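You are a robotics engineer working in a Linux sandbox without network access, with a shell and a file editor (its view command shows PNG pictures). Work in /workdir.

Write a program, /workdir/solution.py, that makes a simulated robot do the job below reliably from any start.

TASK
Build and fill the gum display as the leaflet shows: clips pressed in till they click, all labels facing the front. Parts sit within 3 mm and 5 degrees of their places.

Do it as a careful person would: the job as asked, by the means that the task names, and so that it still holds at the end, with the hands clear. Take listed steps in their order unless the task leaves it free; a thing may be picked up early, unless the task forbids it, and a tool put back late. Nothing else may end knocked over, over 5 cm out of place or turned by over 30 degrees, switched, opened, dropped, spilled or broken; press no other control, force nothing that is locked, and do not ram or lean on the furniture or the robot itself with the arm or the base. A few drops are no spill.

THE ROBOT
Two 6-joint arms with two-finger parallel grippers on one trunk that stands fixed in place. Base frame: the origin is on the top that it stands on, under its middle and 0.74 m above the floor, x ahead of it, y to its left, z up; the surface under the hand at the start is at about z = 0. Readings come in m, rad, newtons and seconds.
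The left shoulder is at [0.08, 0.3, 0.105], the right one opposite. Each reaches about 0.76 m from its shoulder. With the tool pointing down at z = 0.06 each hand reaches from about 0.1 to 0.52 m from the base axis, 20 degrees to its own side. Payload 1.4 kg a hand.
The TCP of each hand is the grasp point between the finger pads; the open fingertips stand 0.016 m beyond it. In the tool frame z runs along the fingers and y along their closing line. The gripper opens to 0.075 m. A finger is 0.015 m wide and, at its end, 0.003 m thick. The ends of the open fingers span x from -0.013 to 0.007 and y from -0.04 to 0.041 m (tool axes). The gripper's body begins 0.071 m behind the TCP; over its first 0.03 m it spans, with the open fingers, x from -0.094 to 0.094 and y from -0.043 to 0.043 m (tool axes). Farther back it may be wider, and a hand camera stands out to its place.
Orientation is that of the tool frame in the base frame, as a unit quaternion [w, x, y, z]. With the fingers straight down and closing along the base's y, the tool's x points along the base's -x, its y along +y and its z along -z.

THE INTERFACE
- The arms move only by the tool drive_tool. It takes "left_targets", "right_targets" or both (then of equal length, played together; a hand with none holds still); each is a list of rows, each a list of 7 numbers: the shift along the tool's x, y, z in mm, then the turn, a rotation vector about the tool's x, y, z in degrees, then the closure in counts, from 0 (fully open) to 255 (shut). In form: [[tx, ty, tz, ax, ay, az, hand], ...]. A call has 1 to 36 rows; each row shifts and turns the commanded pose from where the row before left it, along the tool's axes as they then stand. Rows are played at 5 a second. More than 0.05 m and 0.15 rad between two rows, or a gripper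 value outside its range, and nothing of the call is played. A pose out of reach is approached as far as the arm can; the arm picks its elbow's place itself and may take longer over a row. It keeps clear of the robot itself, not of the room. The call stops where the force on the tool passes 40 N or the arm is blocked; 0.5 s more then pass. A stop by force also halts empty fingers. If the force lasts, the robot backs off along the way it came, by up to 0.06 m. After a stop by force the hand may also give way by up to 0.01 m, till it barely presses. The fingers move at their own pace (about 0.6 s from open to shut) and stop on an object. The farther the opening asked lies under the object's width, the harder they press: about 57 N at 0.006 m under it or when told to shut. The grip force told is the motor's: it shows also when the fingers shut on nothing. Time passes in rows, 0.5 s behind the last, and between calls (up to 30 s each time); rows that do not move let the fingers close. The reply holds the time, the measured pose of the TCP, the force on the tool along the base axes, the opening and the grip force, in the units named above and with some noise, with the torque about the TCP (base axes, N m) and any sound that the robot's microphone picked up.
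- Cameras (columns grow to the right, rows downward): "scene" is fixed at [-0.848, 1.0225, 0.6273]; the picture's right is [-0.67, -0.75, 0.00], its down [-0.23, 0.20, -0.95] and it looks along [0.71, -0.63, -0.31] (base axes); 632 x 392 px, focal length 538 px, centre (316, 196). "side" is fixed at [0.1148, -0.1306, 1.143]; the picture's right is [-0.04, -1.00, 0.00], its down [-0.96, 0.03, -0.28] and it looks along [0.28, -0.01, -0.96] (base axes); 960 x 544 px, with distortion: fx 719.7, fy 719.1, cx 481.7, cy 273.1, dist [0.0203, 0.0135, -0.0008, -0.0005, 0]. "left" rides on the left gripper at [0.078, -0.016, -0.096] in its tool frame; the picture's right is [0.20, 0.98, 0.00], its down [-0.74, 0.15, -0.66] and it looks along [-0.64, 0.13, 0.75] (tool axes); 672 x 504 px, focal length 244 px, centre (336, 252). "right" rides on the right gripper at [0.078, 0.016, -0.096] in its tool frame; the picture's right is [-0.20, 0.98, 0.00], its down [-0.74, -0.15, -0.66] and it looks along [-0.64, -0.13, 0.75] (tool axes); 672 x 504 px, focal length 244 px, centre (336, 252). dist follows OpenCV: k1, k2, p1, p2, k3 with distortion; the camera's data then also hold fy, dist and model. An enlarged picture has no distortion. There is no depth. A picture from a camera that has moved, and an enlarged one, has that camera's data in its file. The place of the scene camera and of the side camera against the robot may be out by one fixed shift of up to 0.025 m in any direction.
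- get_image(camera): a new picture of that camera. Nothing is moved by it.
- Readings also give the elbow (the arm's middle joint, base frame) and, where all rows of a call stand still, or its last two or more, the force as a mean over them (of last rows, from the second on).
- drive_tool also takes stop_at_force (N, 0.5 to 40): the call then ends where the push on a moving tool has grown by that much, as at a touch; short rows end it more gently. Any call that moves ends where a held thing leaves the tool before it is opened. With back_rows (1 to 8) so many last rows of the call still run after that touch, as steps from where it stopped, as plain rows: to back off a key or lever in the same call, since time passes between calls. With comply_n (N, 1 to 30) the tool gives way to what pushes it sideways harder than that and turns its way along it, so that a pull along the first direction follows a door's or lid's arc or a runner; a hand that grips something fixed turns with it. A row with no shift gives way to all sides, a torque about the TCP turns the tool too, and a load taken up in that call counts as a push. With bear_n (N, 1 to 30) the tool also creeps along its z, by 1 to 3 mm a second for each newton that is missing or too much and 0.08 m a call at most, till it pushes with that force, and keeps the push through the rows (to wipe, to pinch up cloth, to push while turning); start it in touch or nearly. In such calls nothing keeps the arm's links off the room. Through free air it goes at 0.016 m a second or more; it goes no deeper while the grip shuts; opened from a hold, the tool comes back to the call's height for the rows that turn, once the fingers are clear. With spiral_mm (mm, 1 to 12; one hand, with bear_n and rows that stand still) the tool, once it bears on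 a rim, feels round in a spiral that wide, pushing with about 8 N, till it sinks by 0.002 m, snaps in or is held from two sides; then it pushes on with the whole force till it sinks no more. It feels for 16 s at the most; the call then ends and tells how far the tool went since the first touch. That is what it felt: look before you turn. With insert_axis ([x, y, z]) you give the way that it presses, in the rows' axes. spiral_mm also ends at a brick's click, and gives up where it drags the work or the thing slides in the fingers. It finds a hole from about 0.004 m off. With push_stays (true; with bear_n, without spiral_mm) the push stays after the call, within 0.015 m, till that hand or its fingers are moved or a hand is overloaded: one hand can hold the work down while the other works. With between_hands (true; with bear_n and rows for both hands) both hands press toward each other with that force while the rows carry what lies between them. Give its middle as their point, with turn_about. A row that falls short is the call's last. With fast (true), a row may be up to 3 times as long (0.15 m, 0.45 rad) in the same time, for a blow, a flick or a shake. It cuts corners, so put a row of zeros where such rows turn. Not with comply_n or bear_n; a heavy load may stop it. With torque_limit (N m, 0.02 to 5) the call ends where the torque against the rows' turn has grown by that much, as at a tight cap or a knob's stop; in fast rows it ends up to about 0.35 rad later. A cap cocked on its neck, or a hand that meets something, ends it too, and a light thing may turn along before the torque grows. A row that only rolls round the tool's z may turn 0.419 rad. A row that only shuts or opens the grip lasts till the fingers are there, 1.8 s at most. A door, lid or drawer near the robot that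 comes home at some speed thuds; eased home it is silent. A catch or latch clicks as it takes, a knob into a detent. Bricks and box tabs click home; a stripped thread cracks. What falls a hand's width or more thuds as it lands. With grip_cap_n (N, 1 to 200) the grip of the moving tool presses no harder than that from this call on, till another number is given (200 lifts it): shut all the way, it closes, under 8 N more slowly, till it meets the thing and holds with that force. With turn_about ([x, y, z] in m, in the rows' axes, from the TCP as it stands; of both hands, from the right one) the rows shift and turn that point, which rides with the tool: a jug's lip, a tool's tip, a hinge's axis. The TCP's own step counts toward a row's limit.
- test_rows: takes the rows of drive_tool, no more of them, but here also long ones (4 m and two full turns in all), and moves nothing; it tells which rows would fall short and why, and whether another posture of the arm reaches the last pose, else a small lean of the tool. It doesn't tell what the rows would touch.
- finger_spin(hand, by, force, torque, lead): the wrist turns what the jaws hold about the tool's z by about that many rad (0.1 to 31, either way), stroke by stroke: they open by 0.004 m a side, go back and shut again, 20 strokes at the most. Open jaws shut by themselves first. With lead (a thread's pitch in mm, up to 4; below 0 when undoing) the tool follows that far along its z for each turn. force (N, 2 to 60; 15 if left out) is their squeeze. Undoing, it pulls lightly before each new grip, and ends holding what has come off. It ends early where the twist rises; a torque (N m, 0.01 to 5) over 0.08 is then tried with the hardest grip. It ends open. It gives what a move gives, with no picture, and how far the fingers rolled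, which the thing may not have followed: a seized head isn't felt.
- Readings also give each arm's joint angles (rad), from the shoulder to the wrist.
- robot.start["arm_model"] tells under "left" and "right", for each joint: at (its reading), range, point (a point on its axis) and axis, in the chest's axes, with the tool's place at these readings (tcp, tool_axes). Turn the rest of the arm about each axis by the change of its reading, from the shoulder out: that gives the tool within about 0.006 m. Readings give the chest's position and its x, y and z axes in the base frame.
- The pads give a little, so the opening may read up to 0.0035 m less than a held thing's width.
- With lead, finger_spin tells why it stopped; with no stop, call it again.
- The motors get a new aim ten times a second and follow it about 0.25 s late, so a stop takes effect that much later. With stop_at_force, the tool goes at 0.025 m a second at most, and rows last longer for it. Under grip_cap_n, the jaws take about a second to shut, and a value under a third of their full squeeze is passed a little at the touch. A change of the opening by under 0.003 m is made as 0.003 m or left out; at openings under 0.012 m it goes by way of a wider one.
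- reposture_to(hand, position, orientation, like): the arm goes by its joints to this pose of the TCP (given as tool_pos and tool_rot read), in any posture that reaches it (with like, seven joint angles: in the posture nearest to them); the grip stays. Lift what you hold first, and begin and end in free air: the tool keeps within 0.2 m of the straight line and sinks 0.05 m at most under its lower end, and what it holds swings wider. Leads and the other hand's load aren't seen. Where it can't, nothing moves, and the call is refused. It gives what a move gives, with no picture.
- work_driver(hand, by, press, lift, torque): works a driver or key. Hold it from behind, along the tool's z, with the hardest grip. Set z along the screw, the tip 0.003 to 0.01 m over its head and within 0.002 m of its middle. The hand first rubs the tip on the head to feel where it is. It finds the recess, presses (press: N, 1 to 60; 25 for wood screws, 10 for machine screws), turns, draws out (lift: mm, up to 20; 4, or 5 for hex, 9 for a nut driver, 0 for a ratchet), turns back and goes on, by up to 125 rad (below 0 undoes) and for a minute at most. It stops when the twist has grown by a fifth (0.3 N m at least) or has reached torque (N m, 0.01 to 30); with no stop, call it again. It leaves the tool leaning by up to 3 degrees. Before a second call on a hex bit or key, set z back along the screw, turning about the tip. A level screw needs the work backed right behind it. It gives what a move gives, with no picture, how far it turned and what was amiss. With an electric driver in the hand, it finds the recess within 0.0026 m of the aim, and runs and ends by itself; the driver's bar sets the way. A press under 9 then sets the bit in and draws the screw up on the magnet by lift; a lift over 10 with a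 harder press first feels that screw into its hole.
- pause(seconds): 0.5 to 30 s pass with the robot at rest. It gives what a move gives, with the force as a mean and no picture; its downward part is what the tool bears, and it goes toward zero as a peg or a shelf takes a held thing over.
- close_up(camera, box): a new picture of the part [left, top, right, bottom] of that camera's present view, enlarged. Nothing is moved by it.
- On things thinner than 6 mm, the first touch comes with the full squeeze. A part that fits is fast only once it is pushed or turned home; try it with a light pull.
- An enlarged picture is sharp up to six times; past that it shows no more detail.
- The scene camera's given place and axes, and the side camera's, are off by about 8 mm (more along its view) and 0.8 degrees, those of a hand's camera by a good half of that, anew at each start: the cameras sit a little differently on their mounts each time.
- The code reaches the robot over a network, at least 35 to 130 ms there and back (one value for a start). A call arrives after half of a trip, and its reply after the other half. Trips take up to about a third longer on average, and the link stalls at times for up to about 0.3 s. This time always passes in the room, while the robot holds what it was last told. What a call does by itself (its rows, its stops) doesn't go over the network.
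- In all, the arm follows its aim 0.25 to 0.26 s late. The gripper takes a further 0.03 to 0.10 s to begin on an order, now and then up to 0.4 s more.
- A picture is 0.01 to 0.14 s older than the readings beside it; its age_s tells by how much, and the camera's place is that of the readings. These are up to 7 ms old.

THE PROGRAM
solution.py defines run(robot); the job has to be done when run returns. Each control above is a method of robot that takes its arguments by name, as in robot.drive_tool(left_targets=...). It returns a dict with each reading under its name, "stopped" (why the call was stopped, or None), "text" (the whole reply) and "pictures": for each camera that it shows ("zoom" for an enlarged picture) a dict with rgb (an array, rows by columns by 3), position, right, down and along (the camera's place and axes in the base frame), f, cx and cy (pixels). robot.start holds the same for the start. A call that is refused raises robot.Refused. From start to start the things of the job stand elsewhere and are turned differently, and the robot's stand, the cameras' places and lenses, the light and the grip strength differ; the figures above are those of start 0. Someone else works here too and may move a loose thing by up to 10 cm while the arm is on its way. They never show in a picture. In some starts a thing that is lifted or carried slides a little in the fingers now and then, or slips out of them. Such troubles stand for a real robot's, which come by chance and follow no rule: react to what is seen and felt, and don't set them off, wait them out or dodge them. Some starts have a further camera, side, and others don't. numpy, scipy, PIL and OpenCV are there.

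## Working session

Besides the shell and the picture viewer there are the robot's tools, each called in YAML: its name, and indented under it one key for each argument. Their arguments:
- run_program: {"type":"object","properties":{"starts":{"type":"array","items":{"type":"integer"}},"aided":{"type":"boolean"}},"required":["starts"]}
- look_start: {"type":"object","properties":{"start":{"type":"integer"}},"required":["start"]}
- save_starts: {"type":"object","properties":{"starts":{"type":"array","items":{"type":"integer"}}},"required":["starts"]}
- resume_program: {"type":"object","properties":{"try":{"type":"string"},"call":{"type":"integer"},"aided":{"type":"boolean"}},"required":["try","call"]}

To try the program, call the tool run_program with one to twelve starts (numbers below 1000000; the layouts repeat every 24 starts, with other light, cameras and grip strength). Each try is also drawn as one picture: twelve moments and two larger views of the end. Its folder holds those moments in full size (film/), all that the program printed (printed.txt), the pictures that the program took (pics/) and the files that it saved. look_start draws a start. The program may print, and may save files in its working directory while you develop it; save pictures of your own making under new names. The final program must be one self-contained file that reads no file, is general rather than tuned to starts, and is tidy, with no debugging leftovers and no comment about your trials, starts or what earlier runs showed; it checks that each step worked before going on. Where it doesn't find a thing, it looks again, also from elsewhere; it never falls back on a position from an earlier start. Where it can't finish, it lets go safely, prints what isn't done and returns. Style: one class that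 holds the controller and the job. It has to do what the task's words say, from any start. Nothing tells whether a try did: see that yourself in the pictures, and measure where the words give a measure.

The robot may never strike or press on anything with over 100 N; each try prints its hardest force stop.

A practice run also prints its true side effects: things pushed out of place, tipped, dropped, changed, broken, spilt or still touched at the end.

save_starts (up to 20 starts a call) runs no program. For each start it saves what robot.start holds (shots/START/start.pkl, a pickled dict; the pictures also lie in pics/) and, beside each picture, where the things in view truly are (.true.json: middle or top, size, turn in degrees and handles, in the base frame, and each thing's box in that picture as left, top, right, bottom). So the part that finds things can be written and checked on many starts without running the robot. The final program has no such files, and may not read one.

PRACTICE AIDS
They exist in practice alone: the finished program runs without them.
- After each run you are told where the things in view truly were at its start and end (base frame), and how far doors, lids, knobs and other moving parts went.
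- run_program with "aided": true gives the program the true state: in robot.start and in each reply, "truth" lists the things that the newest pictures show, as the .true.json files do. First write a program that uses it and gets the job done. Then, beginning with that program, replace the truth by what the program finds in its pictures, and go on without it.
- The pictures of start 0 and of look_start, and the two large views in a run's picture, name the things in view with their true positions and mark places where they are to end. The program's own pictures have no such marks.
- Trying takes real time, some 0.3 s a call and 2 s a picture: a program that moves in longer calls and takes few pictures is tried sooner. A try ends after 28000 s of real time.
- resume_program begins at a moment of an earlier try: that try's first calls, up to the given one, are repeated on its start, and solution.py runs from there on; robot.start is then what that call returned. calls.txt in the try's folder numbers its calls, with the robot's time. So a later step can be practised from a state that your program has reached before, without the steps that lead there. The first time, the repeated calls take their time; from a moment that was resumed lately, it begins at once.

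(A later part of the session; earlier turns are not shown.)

run_program:
  starts: [1,2,4,5,6,7,8,9,13,17,21,23]
  aided: true

```text
start 1: the program ran to its end; ended at 1833 s after 1322 calls; force stops 0; side effects: none; picture: runs/024_start1/film.png
truly, at the start (base frame, m): display base middle [0.353, -0.088, 0.019], turned -73.0 degrees; mint gum pot middle [0.478, -0.622, 0.038], turned 120.0 degrees; mint gum pot middle [0.188, -0.253, 0.038], turned -163.0 degrees; strawberry gum pot middle [0.129, -0.398, 0.038], turned -147.0 degrees; strawberry gum pot middle [0.415, -0.316, 0.038], turned 36.0 degrees; lemon gum pot middle [0.331, -0.331, 0.038], turned 177.0 degrees; lemon gum pot middle [0.301, -0.582, 0.038], turned -146.0 degrees; header sign middle [0.443, -0.518, 0.089], turned -166.0 degrees; lane divider middle [0.156, -0.172, 0.005], turned 122.0 degrees; lane divider middle [0.253, 0.096, 0.005], turned 105.0 degrees; lane divider middle [0.119, -0.016, 0.005], turned -151.0 degrees; lane divider middle [0.342, 0.382, 0.005], turned 164.0 degrees; front rail middle [0.232, 0.214, 0.005], turned -143.0 degrees; pusher middle [0.448, 0.286, 0.012], turned 95.0 degrees; mint price ticket middle [0.208, -0.347, 0.004], turned -116.0 degrees; pusher middle [0.446, 0.113, 0.012], turned -162.0 degrees
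truly, at the end (base frame, m): display base middle [0.353, -0.088, 0.019], turned -73.0 degrees; mint gum pot middle [0.305, -0.033, 0.052], turned 107.0 degrees; mint gum pot middle [0.354, -0.018, 0.052], turned -73.0 degrees; strawberry gum pot middle [0.323, -0.096, 0.052], turned 106.0 degrees; strawberry gum pot middle [0.371, -0.082, 0.052], turned 106.0 degrees; lemon gum pot middle [0.391, -0.145, 0.052], turned 107.0 degrees; lemon gum pot middle [0.343, -0.159, 0.052], turned -74.0 degrees; header sign middle [0.444, -0.06, 0.101], turned -73.0 degrees; lane divider middle [0.353, -0.053, 0.029], turned 107.0 degrees; lane divider middle [0.372, -0.116, 0.029], turned -73.0 degrees; lane divider middle [0.333, 0.01, 0.029], turned 107.0 degrees; lane divider middle [0.391, -0.179, 0.029], turned -73.0 degrees; front rail middle [0.293, -0.106, 0.022], turned 107.0 degrees; pusher middle [0.428, -0.134, 0.038], turned -73.0 degrees; mint price ticket middle [0.247, -0.05, 0.025], turned -73.0 degrees; pusher middle [0.39, -0.007, 0.038], turned -74.0 degrees
The display is built and filled.

start 2: the program ran to its end; ended at 1694 s after 1251 calls; force stops 0; side effects: none; picture: runs/024_start2/film.png
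truly, at the start (base frame, m): display base middle [0.415, 0.197, 0.019], turned 2.0 degrees; mint gum pot middle [0.401, -0.014, 0.038], turned -54.0 degrees; mint gum pot middle [0.163, 0.283, 0.038], turned 153.0 degrees; strawberry gum pot middle [0.207, 0.062, 0.038], turned 5.0 degrees; strawberry gum pot middle [0.277, -0.027, 0.038], turned -127.0 degrees; lemon gum pot middle [0.484, -0.019, 0.038], turned -96.0 degrees; lemon gum pot middle [0.269, -0.278, 0.038], turned -33.0 degrees; header sign middle [0.296, -0.181, 0.089], turned 165.0 degrees; lane divider middle [0.465, 0.397, 0.005], turned -133.0 degrees; lane divider middle [0.33, 0.464, 0.005], turned 55.0 degrees; lane divider middle [0.694, 0.428, 0.005], turned -25.0 degrees; lane divider middle [0.314, 0.582, 0.005], turned -109.0 degrees; front rail middle [0.455, 0.702, 0.005], turned -82.0 degrees; pusher middle [0.638, 0.62, 0.012], turned -26.0 degrees; mint price ticket middle [0.136, 0.003, 0.004], turned -80.0 degrees; pusher middle [0.455, 0.557, 0.012], turned 80.0 degrees
truly, at the end (base frame, m): display base middle [0.415, 0.197, 0.019], turned 2.0 degrees; mint gum pot middle [0.349, 0.215, 0.052], turned 3.0 degrees; mint gum pot middle [0.351, 0.165, 0.052], turned 3.0 degrees; strawberry gum pot middle [0.416, 0.216, 0.052], turned 2.0 degrees; strawberry gum pot middle [0.416, 0.167, 0.052], turned -178.0 degrees; lemon gum pot middle [0.481, 0.221, 0.052], turned 3.0 degrees; lemon gum pot middle [0.484, 0.17, 0.052], turned 2.0 degrees; header sign middle [0.412, 0.289, 0.101], turned 2.0 degrees; lane divider middle [0.382, 0.206, 0.029], turned 2.0 degrees; lane divider middle [0.448, 0.209, 0.029], turned 2.0 degrees; lane divider middle [0.514, 0.211, 0.029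], turned -177.0 degrees; lane divider middle [0.316, 0.203, 0.029], turned 2.0 degrees; front rail middle [0.418, 0.135, 0.022], turned -178.0 degrees; pusher middle [0.479, 0.259, 0.038], turned 3.0 degrees; mint price ticket middle [0.353, 0.105, 0.025], turned 2.0 degrees; pusher middle [0.347, 0.253, 0.038], turned 2.0 degrees
The display is built and filled.

start 4: the program ran to its end; ended at 1476 s after 1075 calls; force stops 0; side effects: none; picture: runs/024_start4/film.png
truly, at the start (base frame, m): display base middle [0.303, 0.258, 0.019], turned -6.0 degrees; mint gum pot middle [0.299, 0.07, 0.038], turned -122.0 degrees; mint gum pot middle [0.286, -0.28, 0.038], turned -122.0 degrees; strawberry gum pot middle [0.388, 0.022, 0.038], turned -12.0 degrees; strawberry gum pot middle [0.5, 0.123, 0.038], turned -86.0 degrees; lemon gum pot middle [0.447, -0.057, 0.038], turned 155.0 degrees; lemon gum pot middle [0.529, -0.122, 0.038], turned 52.0 degrees; header sign middle [0.328, -0.2, 0.089], turned 173.0 degrees; lane divider middle [0.516, 0.304, 0.005], turned -153.0 degrees; lane divider middle [0.356, 0.456, 0.005], turned -36.0 degrees; lane divider middle [0.221, 0.464, 0.005], turned 143.0 degrees; lane divider middle [0.342, 0.565, 0.005], turned -89.0 degrees; front rail middle [0.502, 0.696, 0.005], turned -2.0 degrees; pusher middle [0.615, 0.423, 0.012], turned 102.0 degrees; mint price ticket middle [0.132, -0.16, 0.004], turned -94.0 degrees; pusher middle [0.477, 0.522, 0.012], turned 124.0 degrees
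truly, at the end (base frame, m): display base middle [0.303, 0.258, 0.019], turned -6.0 degrees; mint gum pot middle [0.238, 0.285, 0.052], turned 173.0 degrees; mint gum pot middle [0.235, 0.234, 0.052], turned -6.0 degrees; strawberry gum pot middle [0.305, 0.277, 0.052], turned -7.0 degrees; strawberry gum pot middle [0.299, 0.228, 0.052], turned 174.0 degrees; lemon gum pot middle [0.37, 0.27, 0.052], turned 174.0 degrees; lemon gum pot middle [0.366, 0.22, 0.052], turned 174.0 degrees; header sign middle [0.312, 0.347, 0.101], turned -6.0 degrees; lane divider middle [0.337, 0.264, 0.029], turned -6.0 degrees; lane divider middle [0.271, 0.271, 0.029], turned -6.0 degrees; lane divider middle [0.402, 0.257, 0.029], turned -6.0 degrees; lane divider middle [0.205, 0.279, 0.029], turned -6.0 degrees; front rail middle [0.296, 0.196, 0.022], turned 174.0 degrees; pusher middle [0.375, 0.309, 0.038], turned -6.0 degrees; mint price ticket middle [0.227, 0.176, 0.025], turned -7.0 degrees; pusher middle [0.244, 0.324, 0.038], turned -7.0 degrees
The display is built and filled.

start 5: the program ran to its end; ended at 1543 s after 1149 calls; force stops 0; side effects: none; picture: runs/024_start5/film.png
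truly, at the start (base frame, m): display base middle [0.364, -0.213, 0.019], turned 2.0 degrees; mint gum pot middle [0.325, -0.485, 0.038], turned 125.0 degrees; mint gum pot middle [0.198, -0.288, 0.038], turned 167.0 degrees; strawberry gum pot middle [0.278, -0.398, 0.038], turned -164.0 degrees; strawberry gum pot middle [0.206, -0.678, 0.038], turned -51.0 degrees; lemon gum pot middle [0.169, -0.49, 0.038], turned -167.0 degrees; lemon gum pot middle [0.48, -0.376, 0.038], turned -90.0 degrees; header sign middle [0.357, -0.633, 0.089], turned -179.0 degrees; lane divider middle [0.449, 0.303, 0.005], turned -90.0 degrees; lane divider middle [0.159, -0.193, 0.005], turned -50.0 degrees; lane divider middle [0.486, 0.13, 0.005], turned 3.0 degrees; lane divider middle [0.232, -0.016, 0.005], turned -6.0 degrees; front rail middle [0.273, 0.188, 0.013], turned -1.0 degrees; pusher middle [0.135, -0.092, 0.012], turned -13.0 degrees; mint price ticket middle [0.201, -0.417, 0.004], turned -78.0 degrees; pusher middle [0.414, -0.029, 0.012], turned -98.0 degrees
truly, at the end (base frame, m): display base middle [0.364, -0.213, 0.019], turned 2.0 degrees; mint gum pot middle [0.298, -0.196, 0.052], turned -178.0 degrees; mint gum pot middle [0.298, -0.245, 0.052], turned -178.0 degrees; strawberry gum pot middle [0.363, -0.193, 0.052], turned 2.0 degrees; strawberry gum pot middle [0.366, -0.241, 0.052], turned 2.0 degrees; lemon gum pot middle [0.43, -0.19, 0.052], turned 2.0 degrees; lemon gum pot middle [0.432, -0.241, 0.052], turned 2.0 degrees; header sign middle [0.361, -0.12, 0.101], turned 2.0 degrees; lane divider middle [0.265, -0.206, 0.029], turned -178.0 degrees; lane divider middle [0.463, -0.199, 0.029], turned -178.0 degrees; lane divider middle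 [0.397, -0.201, 0.029], turned -178.0 degrees; lane divider middle [0.331, -0.204, 0.029], turned -178.0 degrees; front rail middle [0.366, -0.274, 0.022], turned -178.0 degrees; pusher middle [0.296, -0.156, 0.038], turned 2.0 degrees; mint price ticket middle [0.301, -0.305, 0.025], turned 2.0 degrees; pusher middle [0.428, -0.151, 0.038], turned 2.0 degrees
The display is built and filled.

start 6: the program ran to its end; ended at 1505 s after 1154 calls; force stops 0; side effects: none; picture: runs/024_start6/film.png
truly, at the start (base frame, m): display base middle [0.408, -0.232, 0.019], turned -87.0 degrees; mint gum pot middle [0.293, -0.602, 0.038], turned 76.0 degrees; mint gum pot middle [0.324, -0.45, 0.038], turned 35.0 degrees; strawberry gum pot middle [0.324, -0.744, 0.038], turned 4.0 degrees; strawberry gum pot middle [0.196, -0.547, 0.038], turned 128.0 degrees; lemon gum pot middle [0.442, -0.451, 0.038], turned -89.0 degrees; lemon gum pot middle [0.537, -0.714, 0.038], turned 90.0 degrees; header sign middle [0.39, -0.667, 0.089], turned -174.0 degrees; lane divider middle [0.222, -0.327, 0.005], turned 128.0 degrees; lane divider middle [0.382, 0.203, 0.005], turned 96.0 degrees; lane divider middle [0.221, -0.195, 0.005], turned -155.0 degrees; lane divider middle [0.366, 0.019, 0.005], turned -84.0 degrees; front rail middle [0.11, 0.029, 0.005], turned -66.0 degrees; pusher middle [0.502, 0.063, 0.012], turned 173.0 degrees; mint price ticket middle [0.233, -0.434, 0.004], turned 101.0 degrees; pusher middle [0.379, -0.037, 0.012], turned 108.0 degrees
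truly, at the end (base frame, m): display base middle [0.408, -0.232, 0.019], turned -87.0 degrees; mint gum pot middle [0.374, -0.168, 0.052], turned 93.0 degrees; mint gum pot middle [0.423, -0.165, 0.052], turned 93.0 degrees; strawberry gum pot middle [0.376, -0.234, 0.052], turned 93.0 degrees; strawberry gum pot middle [0.429, -0.231, 0.052], turned 93.0 degrees; lemon gum pot middle [0.431, -0.297, 0.052], turned -87.0 degrees; lemon gum pot middle [0.38, -0.3, 0.052], turned 92.0 degrees; header sign middle [0.5, -0.227, 0.101], turned -87.0 degrees; lane divider middle [0.423, -0.33, 0.029], turned 93.0 degrees; lane divider middle [0.412, -0.133, 0.029], turned 93.0 degrees; lane divider middle [0.416, -0.198, 0.029], turned 93.0 degrees; lane divider middle [0.419, -0.264, 0.029], turned 93.0 degrees; front rail middle [0.346, -0.235, 0.022], turned 93.0 degrees; pusher middle [0.47, -0.295, 0.038], turned -88.0 degrees; mint price ticket middle [0.314, -0.171, 0.025], turned -87.0 degrees; pusher middle [0.466, -0.229, 0.038], turned -87.0 degrees
The display is built and filled.

start 7: the program ran to its end; ended at 1800 s after 1280 calls; force stops 0; side effects: none; picture: runs/024_start7/film.png
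truly, at the start (base frame, m): display base middle [0.402, -0.284, 0.019], turned -88.0 degrees; mint gum pot middle [0.27, -0.609, 0.038], turned -130.0 degrees; mint gum pot middle [0.302, -0.48, 0.038], turned 106.0 degrees; strawberry gum pot middle [0.463, -0.741, 0.038], turned 4.0 degrees; strawberry gum pot middle [0.438, -0.509, 0.038], turned -173.0 degrees; lemon gum pot middle [0.239, -0.407, 0.038], turned 114.0 degrees; lemon gum pot middle [0.098, -0.551, 0.038], turned -97.0 degrees; header sign middle [0.394, -0.659, 0.089], turned -177.0 degrees; lane divider middle [0.326, -0.046, 0.005], turned -18.0 degrees; lane divider middle [0.117, -0.029, 0.005], turned -147.0 degrees; lane divider middle [0.147, -0.258, 0.005], turned -169.0 degrees; lane divider middle [0.384, 0.071, 0.005], turned -92.0 degrees; front rail middle [0.422, 0.171, 0.005], turned -4.0 degrees; pusher middle [0.481, -0.04, 0.012], turned -71.0 degrees; mint price ticket middle [0.369, -0.556, 0.004], turned -106.0 degrees; pusher middle [0.127, 0.079, 0.012], turned 73.0 degrees
truly, at the end (base frame, m): display base middle [0.402, -0.284, 0.019], turned -88.0 degrees; mint gum pot middle [0.371, -0.22, 0.052], turned -88.0 degrees; mint gum pot middle [0.419, -0.218, 0.052], turned 91.0 degrees; strawberry gum pot middle [0.373, -0.286, 0.052], turned 91.0 degrees; strawberry gum pot middle [0.423, -0.285, 0.052], turned -89.0 degrees; lemon gum pot middle [0.375, -0.351, 0.052], turned 92.0 degrees; lemon gum pot middle [0.423, -0.35, 0.052], turned -88.0 degrees; header sign middle [0.491, -0.281, 0.101], turned -88.0 degrees; lane divider middle [0.413, -0.316, 0.029], turned 92.0 degrees; lane divider middle [0.409, -0.184, 0.029], turned 92.0 degrees; lane divider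 middle [0.415, -0.382, 0.029], turned 92.0 degrees; lane divider middle [0.411, -0.25, 0.029], turned 92.0 degrees; front rail middle [0.34, -0.285, 0.022], turned 92.0 degrees; pusher middle [0.463, -0.348, 0.038], turned -88.0 degrees; mint price ticket middle [0.31, -0.22, 0.025], turned -88.0 degrees; pusher middle [0.461, -0.282, 0.038], turned -88.0 degrees
The display is built and filled.

start 8: the program ran to its end; ended at 2501 s after 1642 calls; force stops 0; side effects: none; picture: runs/024_start8/film.png
truly, at the start (base frame, m): display base middle [0.439, -0.235, 0.019], turned -76.0 degrees; mint gum pot middle [0.597, -0.404, 0.038], turned 146.0 degrees; mint gum pot middle [0.18, -0.329, 0.038], turned 44.0 degrees; strawberry gum pot middle [0.275, -0.306, 0.038], turned 125.0 degrees; strawberry gum pot middle [0.382, -0.426, 0.038], turned 114.0 degrees; lemon gum pot middle [0.478, -0.517, 0.038], turned 157.0 degrees; lemon gum pot middle [0.401, -0.532, 0.038], turned -49.0 degrees; header sign middle [0.48, -0.609, 0.089], turned -167.0 degrees; lane divider middle [0.321, 0.303, 0.005], turned 34.0 degrees; lane divider middle [0.164, -0.085, 0.005], turned -154.0 degrees; lane divider middle [0.355, 0.061, 0.005], turned 148.0 degrees; lane divider middle [0.154, -0.221, 0.005], turned 35.0 degrees; front rail middle [0.316, 0.165, 0.005], turned 11.0 degrees; pusher middle [0.414, -0.066, 0.012], turned -9.0 degrees; mint price ticket middle [0.404, -0.732, 0.004], turned 78.0 degrees; pusher middle [0.249, 0.034, 0.012], turned 137.0 degrees
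truly, at the end (base frame, m): display base middle [0.439, -0.236, 0.019], turned -75.0 degrees; mint gum pot middle [0.593, -0.304, 0.031], turned 95.0 degrees; mint gum pot middle [0.442, -0.168, 0.052], turned 105.0 degrees; strawberry gum pot middle [0.459, -0.232, 0.052], turned 105.0 degrees; strawberry gum pot middle [0.408, -0.244, 0.052], turned 105.0 degrees; lemon gum pot middle [0.429, -0.307, 0.052], turned -76.0 degrees; lemon gum pot middle [0.475, -0.295, 0.052], turned -76.0 degrees; header sign middle [0.48, -0.609, 0.089], turned -167.0 degrees; lane divider middle [0.457, -0.265, 0.029], turned 105.0 degrees; lane divider middle [0.424, -0.138, 0.029], turned 105.0 degrees; lane divider middle [0.441, -0.201, 0.029], turned 105.0 degrees; lane divider middle [0.474, -0.329, 0.029], turned 105.0 degrees; front rail middle [0.379, -0.252, 0.022], turned -75.0 degrees; pusher middle [0.513, -0.285, 0.038], turned -75.0 degrees; mint price ticket middle [0.335, -0.195, 0.025], turned -75.0 degrees; pusher middle [0.479, -0.157, 0.038], turned -75.0 degrees
Not done: mint pot, sign (no mint pot is in sight).

start 9: the program ran to its end; ended at 2286 s after 1656 calls; force stops 1, the hardest at 45 N; side effects: none; picture: runs/024_start9/film.png
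truly, at the start (base frame, m): display base middle [0.271, -0.227, 0.019], turned -9.0 degrees; mint gum pot middle [0.217, -0.714, 0.038], turned -25.0 degrees; mint gum pot middle [0.134, -0.404, 0.038], turned -118.0 degrees; strawberry gum pot middle [0.26, -0.417, 0.038], turned -2.0 degrees; strawberry gum pot middle [0.362, -0.448, 0.038], turned 99.0 degrees; lemon gum pot middle [0.321, -0.725, 0.038], turned 163.0 degrees; lemon gum pot middle [0.04, -0.511, 0.038], turned 63.0 degrees; header sign middle [0.293, -0.627, 0.089], turned 178.0 degrees; lane divider middle [0.449, -0.209, 0.005], turned 176.0 degrees; lane divider middle [0.384, -0.001, 0.005], turned -113.0 degrees; lane divider middle [0.185, 0.04, 0.005], turned 65.0 degrees; lane divider middle [0.39, 0.301, 0.005], turned 119.0 degrees; front rail middle [0.275, 0.153, 0.005], turned 171.0 degrees; pusher middle [0.076, -0.137, 0.012], turned 20.0 degrees; mint price ticket middle [0.443, -0.363, 0.004], turned 54.0 degrees; pusher middle [0.454, -0.084, 0.012], turned -69.0 degrees
truly, at the end (base frame, m): display base middle [0.271, -0.227, 0.019], turned -10.0 degrees; mint gum pot middle [0.202, -0.245, 0.052], turned -10.0 degrees; mint gum pot middle [0.21, -0.196, 0.052], turned -10.0 degrees; strawberry gum pot middle [0.275, -0.208, 0.052], turned -10.0 degrees; strawberry gum pot middle [0.267, -0.257, 0.052], turned -10.0 degrees; lemon gum pot middle [0.333, -0.268, 0.052], turned -9.0 degrees; lemon gum pot middle [0.341, -0.218, 0.052], turned 170.0 degrees; header sign middle [0.286, -0.136, 0.101], turned -10.0 degrees; lane divider middle [0.175, -0.201, 0.029], turned -9.0 degrees; lane divider middle [0.24, -0.212, 0.029], turned -10.0 degrees; lane divider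 middle [0.37, -0.234, 0.029], turned -10.0 degrees; lane divider middle [0.305, -0.223, 0.029], turned 170.0 degrees; front rail middle [0.261, -0.288, 0.022], turned -10.0 degrees; pusher middle [0.216, -0.158, 0.038], turned -9.0 degrees; mint price ticket middle [0.191, -0.305, 0.025], turned -10.0 degrees; pusher middle [0.281, -0.169, 0.038], turned -9.0 degrees
The display is built and filled.

start 13: the program ran to its end; ended at 1349 s after 988 calls; force stops 0; side effects: none; picture: runs/024_start13/film.png
truly, at the start (base frame, m): display base middle [0.378, -0.059, 0.019], turned -97.0 degrees; mint gum pot middle [0.081, -0.432, 0.038], turned 52.0 degrees; mint gum pot middle [0.366, -0.236, 0.038], turned -174.0 degrees; strawberry gum pot middle [0.143, -0.131, 0.038], turned 89.0 degrees; strawberry gum pot middle [0.288, -0.357, 0.038], turned 22.0 degrees; lemon gum pot middle [0.216, -0.074, 0.038], turned 93.0 degrees; lemon gum pot middle [0.271, -0.266, 0.038], turned 36.0 degrees; header sign middle [0.247, -0.464, 0.089], turned 170.0 degrees; lane divider middle [0.13, 0.033, 0.005], turned 124.0 degrees; lane divider middle [0.172, 0.209, 0.005], turned 55.0 degrees; lane divider middle [0.229, 0.354, 0.005], turned 1.0 degrees; lane divider middle [0.369, 0.263, 0.005], turned 46.0 degrees; front rail middle [0.431, 0.407, 0.005], turned 16.0 degrees; pusher middle [0.365, 0.114, 0.012], turned -93.0 degrees; mint price ticket middle [0.385, -0.347, 0.004], turned 130.0 degrees; pusher middle [0.459, 0.082, 0.012], turned 7.0 degrees
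truly, at the end (base frame, m): display base middle [0.378, -0.059, 0.019], turned -97.0 degrees; mint gum pot middle [0.357, 0.011, 0.052], turned 83.0 degrees; mint gum pot middle [0.406, 0.004, 0.052], turned -96.0 degrees; strawberry gum pot middle [0.35, -0.054, 0.052], turned 83.0 degrees; strawberry gum pot middle [0.398, -0.061, 0.052], turned 83.0 degrees; lemon gum pot middle [0.39, -0.127, 0.052], turned 83.0 degrees; lemon gum pot middle [0.342, -0.119, 0.052], turned 83.0 degrees; header sign middle [0.467, -0.07, 0.101], turned -97.0 degrees; lane divider middle [0.4, 0.038, 0.029], turned -97.0 degrees; lane divider middle [0.384, -0.093, 0.029], turned 83.0 degrees; lane divider middle [0.392, -0.027, 0.029], turned 83.0 degrees; lane divider middle [0.377, -0.158, 0.029], turned 83.0 degrees; front rail middle [0.317, -0.051, 0.022], turned 83.0 degrees; pusher middle [0.445, 0.0, 0.038], turned -97.0 degrees; mint price ticket middle [0.297, 0.018, 0.025], turned -97.0 degrees; pusher middle [0.437, -0.066, 0.038], turned -97.0 degrees
The display is built and filled.

start 17: the program ran to its end; ended at 1305 s after 964 calls; force stops 0; side effects: none; picture: runs/024_start17/film.png
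truly, at the start (base frame, m): display base middle [0.274, -0.103, 0.019], turned 19.0 degrees; mint gum pot middle [0.424, -0.428, 0.038], turned -86.0 degrees; mint gum pot middle [0.526, -0.119, 0.038], turned -152.0 degrees; strawberry gum pot middle [0.458, -0.27, 0.038], turned -13.0 degrees; strawberry gum pot middle [0.497, -0.387, 0.038], turned -16.0 degrees; lemon gum pot middle [0.242, -0.386, 0.038], turned -169.0 degrees; lemon gum pot middle [0.566, -0.323, 0.038], turned 132.0 degrees; header sign middle [0.479, -0.49, 0.089], turned -168.0 degrees; lane divider middle [0.299, 0.074, 0.02], turned -78.0 degrees; lane divider middle [0.434, 0.121, 0.005], turned -116.0 degrees; lane divider middle [0.28, 0.162, 0.005], turned 148.0 degrees; lane divider middle [0.177, 0.116, 0.005], turned -6.0 degrees; front rail middle [0.328, 0.388, 0.005], turned -13.0 degrees; pusher middle [0.511, -0.03, 0.012], turned -45.0 degrees; mint price ticket middle [0.327, -0.289, 0.004], turned 49.0 degrees; pusher middle [0.382, 0.297, 0.012], turned 68.0 degrees
truly, at the end (base frame, m): display base middle [0.274, -0.103, 0.019], turned 19.0 degrees; mint gum pot middle [0.222, -0.153, 0.052], turned -162.0 degrees; mint gum pot middle [0.205, -0.104, 0.052], turned -161.0 degrees; strawberry gum pot middle [0.268, -0.083, 0.052], turned 19.0 degrees; strawberry gum pot middle [0.283, -0.133, 0.052], turned -161.0 degrees; lemon gum pot middle [0.33, -0.063, 0.052], turned 18.0 degrees; lemon gum pot middle [0.345, -0.11, 0.052], turned -161.0 degrees; header sign middle [0.244, -0.017, 0.101], turned 19.0 degrees; lane divider middle [0.177, -0.125, 0.029], turned 19.0 degrees; lane divider middle [0.302, -0.083, 0.029], turned -162.0 degrees; lane divider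 middle [0.24, -0.104, 0.029], turned -161.0 degrees; lane divider middle [0.365, -0.062, 0.029], turned -161.0 degrees; front rail middle [0.294, -0.162, 0.022], turned 19.0 degrees; pusher middle [0.318, -0.026, 0.038], turned 19.0 degrees; mint price ticket middle [0.24, -0.21, 0.025], turned 19.0 degrees; pusher middle [0.193, -0.068, 0.038], turned 18.0 degrees
The display is built and filled.

start 21: the program ran to its end; ended at 1555 s after 1168 calls; force stops 1, the hardest at 40 N; side effects: none; picture: runs/024_start21/film.png
truly, at the start (base frame, m): display base middle [0.433, -0.206, 0.019], turned -75.0 degrees; mint gum pot middle [0.281, -0.302, 0.038], turned 136.0 degrees; mint gum pot middle [0.305, -0.393, 0.038], turned -107.0 degrees; strawberry gum pot middle [0.423, -0.516, 0.038], turned -97.0 degrees; strawberry gum pot middle [0.209, -0.54, 0.038], turned 5.0 degrees; lemon gum pot middle [0.48, -0.377, 0.038], turned 61.0 degrees; lemon gum pot middle [0.578, -0.71, 0.038], turned -137.0 degrees; header sign middle [0.494, -0.625, 0.089], turned -165.0 degrees; lane divider middle [0.198, -0.167, 0.005], turned 0.0 degrees; lane divider middle [0.186, -0.048, 0.02], turned -107.0 degrees; lane divider middle [0.559, 0.142, 0.005], turned -161.0 degrees; lane divider middle [0.319, 0.013, 0.005], turned -73.0 degrees; front rail middle [0.305, 0.268, 0.005], turned -56.0 degrees; pusher middle [0.466, 0.025, 0.012], turned -141.0 degrees; mint price ticket middle [0.465, -0.718, 0.004], turned -95.0 degrees; pusher middle [0.095, 0.049, 0.012], turned 65.0 degrees
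truly, at the end (base frame, m): display base middle [0.433, -0.206, 0.019], turned -75.0 degrees; mint gum pot middle [0.389, -0.15, 0.052], turned 105.0 degrees; mint gum pot middle [0.437, -0.138, 0.052], turned -75.0 degrees; strawberry gum pot middle [0.405, -0.213, 0.052], turned -75.0 degrees; strawberry gum pot middle [0.453, -0.2, 0.052], turned 105.0 degrees; lemon gum pot middle [0.472, -0.264, 0.052], turned 105.0 degrees; lemon gum pot middle [0.422, -0.276, 0.052], turned -75.0 degrees; header sign middle [0.519, -0.183, 0.101], turned -75.0 degrees; lane divider middle [0.452, -0.235, 0.029], turned 105.0 degrees; lane divider middle [0.418, -0.107, 0.029], turned -75.0 degrees; lane divider middle [0.468, -0.299, 0.029], turned 105.0 degrees; lane divider middle [0.435, -0.171, 0.029], turned -75.0 degrees; front rail middle [0.373, -0.222, 0.022], turned -75.0 degrees; pusher middle [0.474, -0.127, 0.038], turned -75.0 degrees; mint price ticket middle [0.33, -0.165, 0.025], turned -75.0 degrees; pusher middle [0.49, -0.191, 0.038], turned -76.0 degrees
The display is built and filled.

start 23: the program ran to its end; ended at 1422 s after 1074 calls; force stops 0; side effects: none; picture: runs/024_start23/film.png
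truly, at the start (base frame, m): display base middle [0.421, -0.222, 0.019], turned -84.0 degrees; mint gum pot middle [0.341, -0.423, 0.038], turned 51.0 degrees; mint gum pot middle [0.42, -0.491, 0.038], turned 5.0 degrees; strawberry gum pot middle [0.61, -0.733, 0.038], turned -45.0 degrees; strawberry gum pot middle [0.302, -0.544, 0.038], turned -135.0 degrees; lemon gum pot middle [0.252, -0.356, 0.038], turned -66.0 degrees; lemon gum pot middle [0.274, -0.64, 0.038], turned 113.0 degrees; header sign middle [0.436, -0.643, 0.089], turned -174.0 degrees; lane divider middle [0.259, -0.039, 0.005], turned -39.0 degrees; lane divider middle [0.228, -0.222, 0.005], turned -108.0 degrees; lane divider middle [0.506, 0.117, 0.005], turned 177.0 degrees; lane divider middle [0.381, 0.018, 0.005], turned 12.0 degrees; front rail middle [0.264, 0.207, 0.005], turned -170.0 degrees; pusher middle [0.464, -0.041, 0.012], turned -34.0 degrees; mint price ticket middle [0.522, -0.512, 0.004], turned 29.0 degrees; pusher middle [0.307, 0.081, 0.012], turned 172.0 degrees
truly, at the end (base frame, m): display base middle [0.421, -0.222, 0.019], turned -84.0 degrees; mint gum pot middle [0.382, -0.16, 0.052], turned 96.0 degrees; mint gum pot middle [0.434, -0.155, 0.052], turned 95.0 degrees; strawberry gum pot middle [0.39, -0.227, 0.052], turned -84.0 degrees; strawberry gum pot middle [0.441, -0.22, 0.052], turned -84.0 degrees; lemon gum pot middle [0.449, -0.287, 0.052], turned -84.0 degrees; lemon gum pot middle [0.399, -0.292, 0.052], turned 96.0 degrees; header sign middle [0.512, -0.212, 0.101], turned -84.0 degrees; lane divider middle [0.427, -0.188, 0.029], turned 96.0 degrees; lane divider middle [0.442, -0.32, 0.029], turned -84.0 degrees; lane divider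 middle [0.42, -0.123, 0.029], turned 96.0 degrees; lane divider middle [0.435, -0.254, 0.029], turned 96.0 degrees; front rail middle [0.359, -0.229, 0.022], turned 96.0 degrees; pusher middle [0.48, -0.216, 0.038], turned -84.0 degrees; mint price ticket middle [0.324, -0.167, 0.025], turned -84.0 degrees; pusher middle [0.472, -0.15, 0.038], turned -84.0 degrees
The display is built and filled.
```

```bash
cd /workdir && python sm.py $(ls -dv runs/024_*) && wc -l src/*.py
```

```text
1  di:LR[93 fingers did not get divider@hand_over/grasp] di:R20 di:LRh8,20 di:LRhh20 di:LRh16,[455 divider does not go into its place insert@its/place/insert][455 divider does not go into its place@seat/attempt/insert] di:h10,25 pu:LR25 pu:L{609 pusher 74}[609 pusher is not where it should be@pick/grasp] pu:LR20 pu:LRhh20 ra:LR.hhhh20 ti:RL.hh20 ti:RLhhhh20 ti:RL14 po:R.hh po:R.hh(.64) po:R po:Rhh po:Rhh po:R.hhhh(.48)(.52) si:RL.hh(.53)(.66)(.64) END
2  di:LRL14 di:LRL20 di:LRLh8,20 di:FLRL20 pu:LR_ pu:{406 pusher 36}{406 pusher 10}Lhh20 pu:LR_ pu:Lhhhh20 pu:FLPUTA_ pu:{565 pusher 35}{565 pusher 12}LR_ pu:{601 pusher 34}{601 pusher 9}L25 ra:LRL.hh14 ti:RLhh14 ti:RLh6,20 ti:RL20 po:L.hh po:L po:L po:L.hh(.68) po:Lh6,(.60) po:R_ po:{1114 pot 36}{1114 pot 9}L.hh(.59)(.63) si:RL.hh(.64)(.65) END
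4  di:LR_ di:{103 divider 34}{103 divider 11}Lhh20 di:LR_ di:{182 divider 32}{182 divider 9}L20 di:LR_ di:{254 divider 32}{254 divider 10}Lhh20 di:LR_ di:{337 divider 37}{337 divider 15}L14 pu:L_ pu:{384 pusher 30}{384 pusher 9}RL25 pu:LR_ pu:L20 pu:L{498 pusher 50}[498 pusher is not where it should be@pick/grasp] pu:LR_ pu:{542 pusher 36}{542 pusher 11}L20 ra:LRL.hh20 ti:RL20 ti:RL20 ti:RL14 po:L(.49) po:L po:L(.46) po:R_ po:{881 pot 39}{881 pot 10}L po:L po:L.hh(.46) si:RL.hh(.69)(.53) END
5  di:LR14 di:LR20 di:LR14 di:LRhh14 pu:LR20 pu:LR20 pu:L{380 pusher 55}[380 left arm cannot reach@grasp/slide/posture] pu:R_ pu:{413 pusher 29}{413 pusher 8}LR20 ra:L_ ra:{482 rail 35}{482 rail 11}R.hh14 ti:RL_ ti:{558 ticket 36}{558 ticket 11}R20 ti:RL_ ti:Rhh20 ti:RL_ ti:R14 po:R(.69) po:R po:R po:R po:R.hh po:R(.75)(.48)(.77)(.63) po:R.hh(.54)(.68)(.61)(.77) po:R(.63)(.70)(.57) si:RL{1090 sign 131}.hh{1117 sign 6}(.68)(.75)(.64) END
6  di:LRhh20 di:LR14 di:LR14 di:RL_ di:{258 divider 36}{258 divider 9}R20 pu:LR20 pu:LR20 pu:R_ pu:{407 pusher 32}{407 pusher 12}LRhhhh20 ra:LR.hh20 ti:RL_ ti:{570 ticket 32}{570 ticket 11}R20 ti:R_ ti:LR14 ti:R_ ti:LR.hh14 po:Rhh(.53) po:R po:R po:R(.82)_ po:R po:R_ po:{913 pot 37}{913 pot 11}R(.80)_ po:R(.60) po:FR.h6,(.47)(.48)(.60)(.65) si:RL.h5,(.55)(.61) END
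7  di:LR14 di:L[123 left row 1 (left hand): held thing left tool; co@settle/slide/drive]{128 divider 134}{128 divider 134} di:LOOKLR20 di:LRh8,20 di:LR20 pu:LR20 pu:LR20 pu:R_ pu:{484 pusher 32}{484 pusher 10}LR20 ra:LR.h8,20 ti:R_ ti:{655 ticket 34}{655 ticket 10}LR14 ti:RL_ ti:R14 ti:R_ ti:LR.h10,29 po:Rhh(.60) po:R.hhhh(.90)_ po:R po:R(.69) po:R po:R_ po:{1114 pot 32}R.hh po:R si:RL.hh(.60)(.86)(.53)(.56) END
8  di:LR14 di:L[130 left row 1 (left hand): held thing left tool; co@settle/slide/drive]{135 divider 209}{135 divider 208}{135 divider 204}{135 divider 205} di:LOOKLR14 di:LR20 di:L[285 left row 4 (left hand): held thing left tool; co@hand_over/travel/drive]{290 divider 232} di:LOOKLR20 pu:LR20 pu:LR20 pu:LR20 ra:LR.hh20 ti:R_ ti:{594 ticket 34}{594 ticket 10}LR14 ti:RL_ ti:R14 ti:RL_ ti:R.h6,14 po:R[809 right row 5 (right hand): held thing left tool; @insert/travel/drive]!{814 pot 395} po:LOOKR[862 right row 6 (right hand): held thing left tool; @insert/travel/drive]!{867 pot 414} po:LOOKR po:LOOKR po:LOOKR po:LOOK[1120 no mint pot is in sight@sight/pick] po:LOOK! po:LOOK! po:LOOKR(.64) po:LOOKR po:LOOK! po:LOOK! po:LOOK! po:LOOK! po:LOOK! po:LOOK! END
9  di:LRNOCLICKh5,[154 right row 4 (right hand): force on tool passed i@settle/slide/drive]! di:NOCLICKh16,[310 divider does not go into its place insert@its/place/insert][310 divider does not go into its place@seat/attempt/insert]PUTA{325 divider 111}{325 divider 91}{325 divider 58}{325 divider 138}{325 divider 93} di:L{337 divider 76}[337 divider is not where it should be@pick/grasp] di:LR20 di:LRhhhh14 di:LRhh14 di:LRNOCLICKh16,!! di:_ di:{732 divider 86}{732 divider 66}{732 divider 36}{732 divider 91}{732 divider 53}LRhhhh20 pu:LR20 pu:R_ pu:{880 pusher 32}{880 pusher 9}LR20 pu:R_ pu:LR20 ra:LR.hh20 ti:RL_ ti:{1079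 ticket 36}{1079 ticket 11}R14 ti:R_ ti:LRhhhh20 ti:RL_ ti:R.hh20 po:R po:Rhh po:Rhh po:R_ po:{1411 pot 35}{1411 pot 10}R po:R po:R_ po:{1484 pot 31}{1484 pot 8}R.hh(1.11)_ po:R.hhh(.56)(.49) si:RL.hh(.58) END
13  di:RL14 di:LR20 di:LR20 di:LRhh25 pu:LR20 pu:LR20 pu:FL_ pu:LR20 ra:LR.hh14 ti:RLhhhh20 ti:FRL.h6,14 ti:RL.hh14 po:Rhh po:R po:R.hh(.50) po:R po:R po:R(.50)(.55) si:RL.hhh(.54)(.47)(.48)(.49)(.56) END
17  di:R20 di:LR14 di:LR20 di:LR20 pu:LR20 pu:LR20 pu:R_ pu:{358 pusher 34}{358 pusher 13}LR20 ra:LR.hh20 ti:RL_ ti:{495 ticket 35}{495 ticket 10}R20 ti:RL_ ti:R20 ti:R_ ti:LR.hhhh20 po:R po:R po:R po:R po:R(.53) po:R(.59)(.55)(.53)(.55)(.49) si:RLR.hh(.59)(.66)(.55)(.63)(.49) END
21  di:R25 di:LR20 di:LR20 di:FLRhh25 pu:LR20 pu:LR20 pu:LR20 ra:LR.h6,20 ti:R[511 right row 19 (right hand): force on tool passed @grasp/travel/drive] ti:FRLR14 ti:R_ ti:LR20 ti:RL_ ti:R.hh14 po:Rhh(.56) po:R(.77)_ po:R po:Rhh(.71)_ po:R.h6,(.64) po:R po:R.hh po:FR_ po:{1035 pot 28}R(.71)(.50)(.60) si:RL.hh(.90)(.62)(.58) END
23  di:LRhh20 di:LRhh25 di:LR20 di:LR20 pu:LR20 pu:RL_ pu:{369 pusher 37}{369 pusher 12}R20 pu:R_ pu:LR20 ra:LR.hhhh14 ti:RL_ ti:{565 ticket 37}{565 ticket 12}Rhh20 ti:RL_ ti:R14 ti:FR_ ti:LRhh20 po:R po:R po:R po:Rhh(.59) po:FR_ po:{911 pot 32}{911 pot 7}R(.66) po:R(.63)(.69) si:R{998 sign 55}L.hhh(.47)(.49) END
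   210 src/a_geo.py
   209 src/b_shapes.py
   272 src/c_vision.py
    76 src/d_cal.py
    29 src/dev.py
    40 src/e1.py
    18 src/e2.py
    18 src/e3.py
   193 src/e_space.py
   155 src/f_grips.py
   104 src/g_find.py
    74 src/h_plan.py
   953 src/i_job.py
    47 src/kin.py
     2 src/r_all.py
     2 src/r_survey.py
    25 src/vis0.py
     9 src/x1.py
    53 src/x2.py
    23 src/x3.py
    86 src/x_exp.py
   120 src/z_dev.py
  2718 total
```

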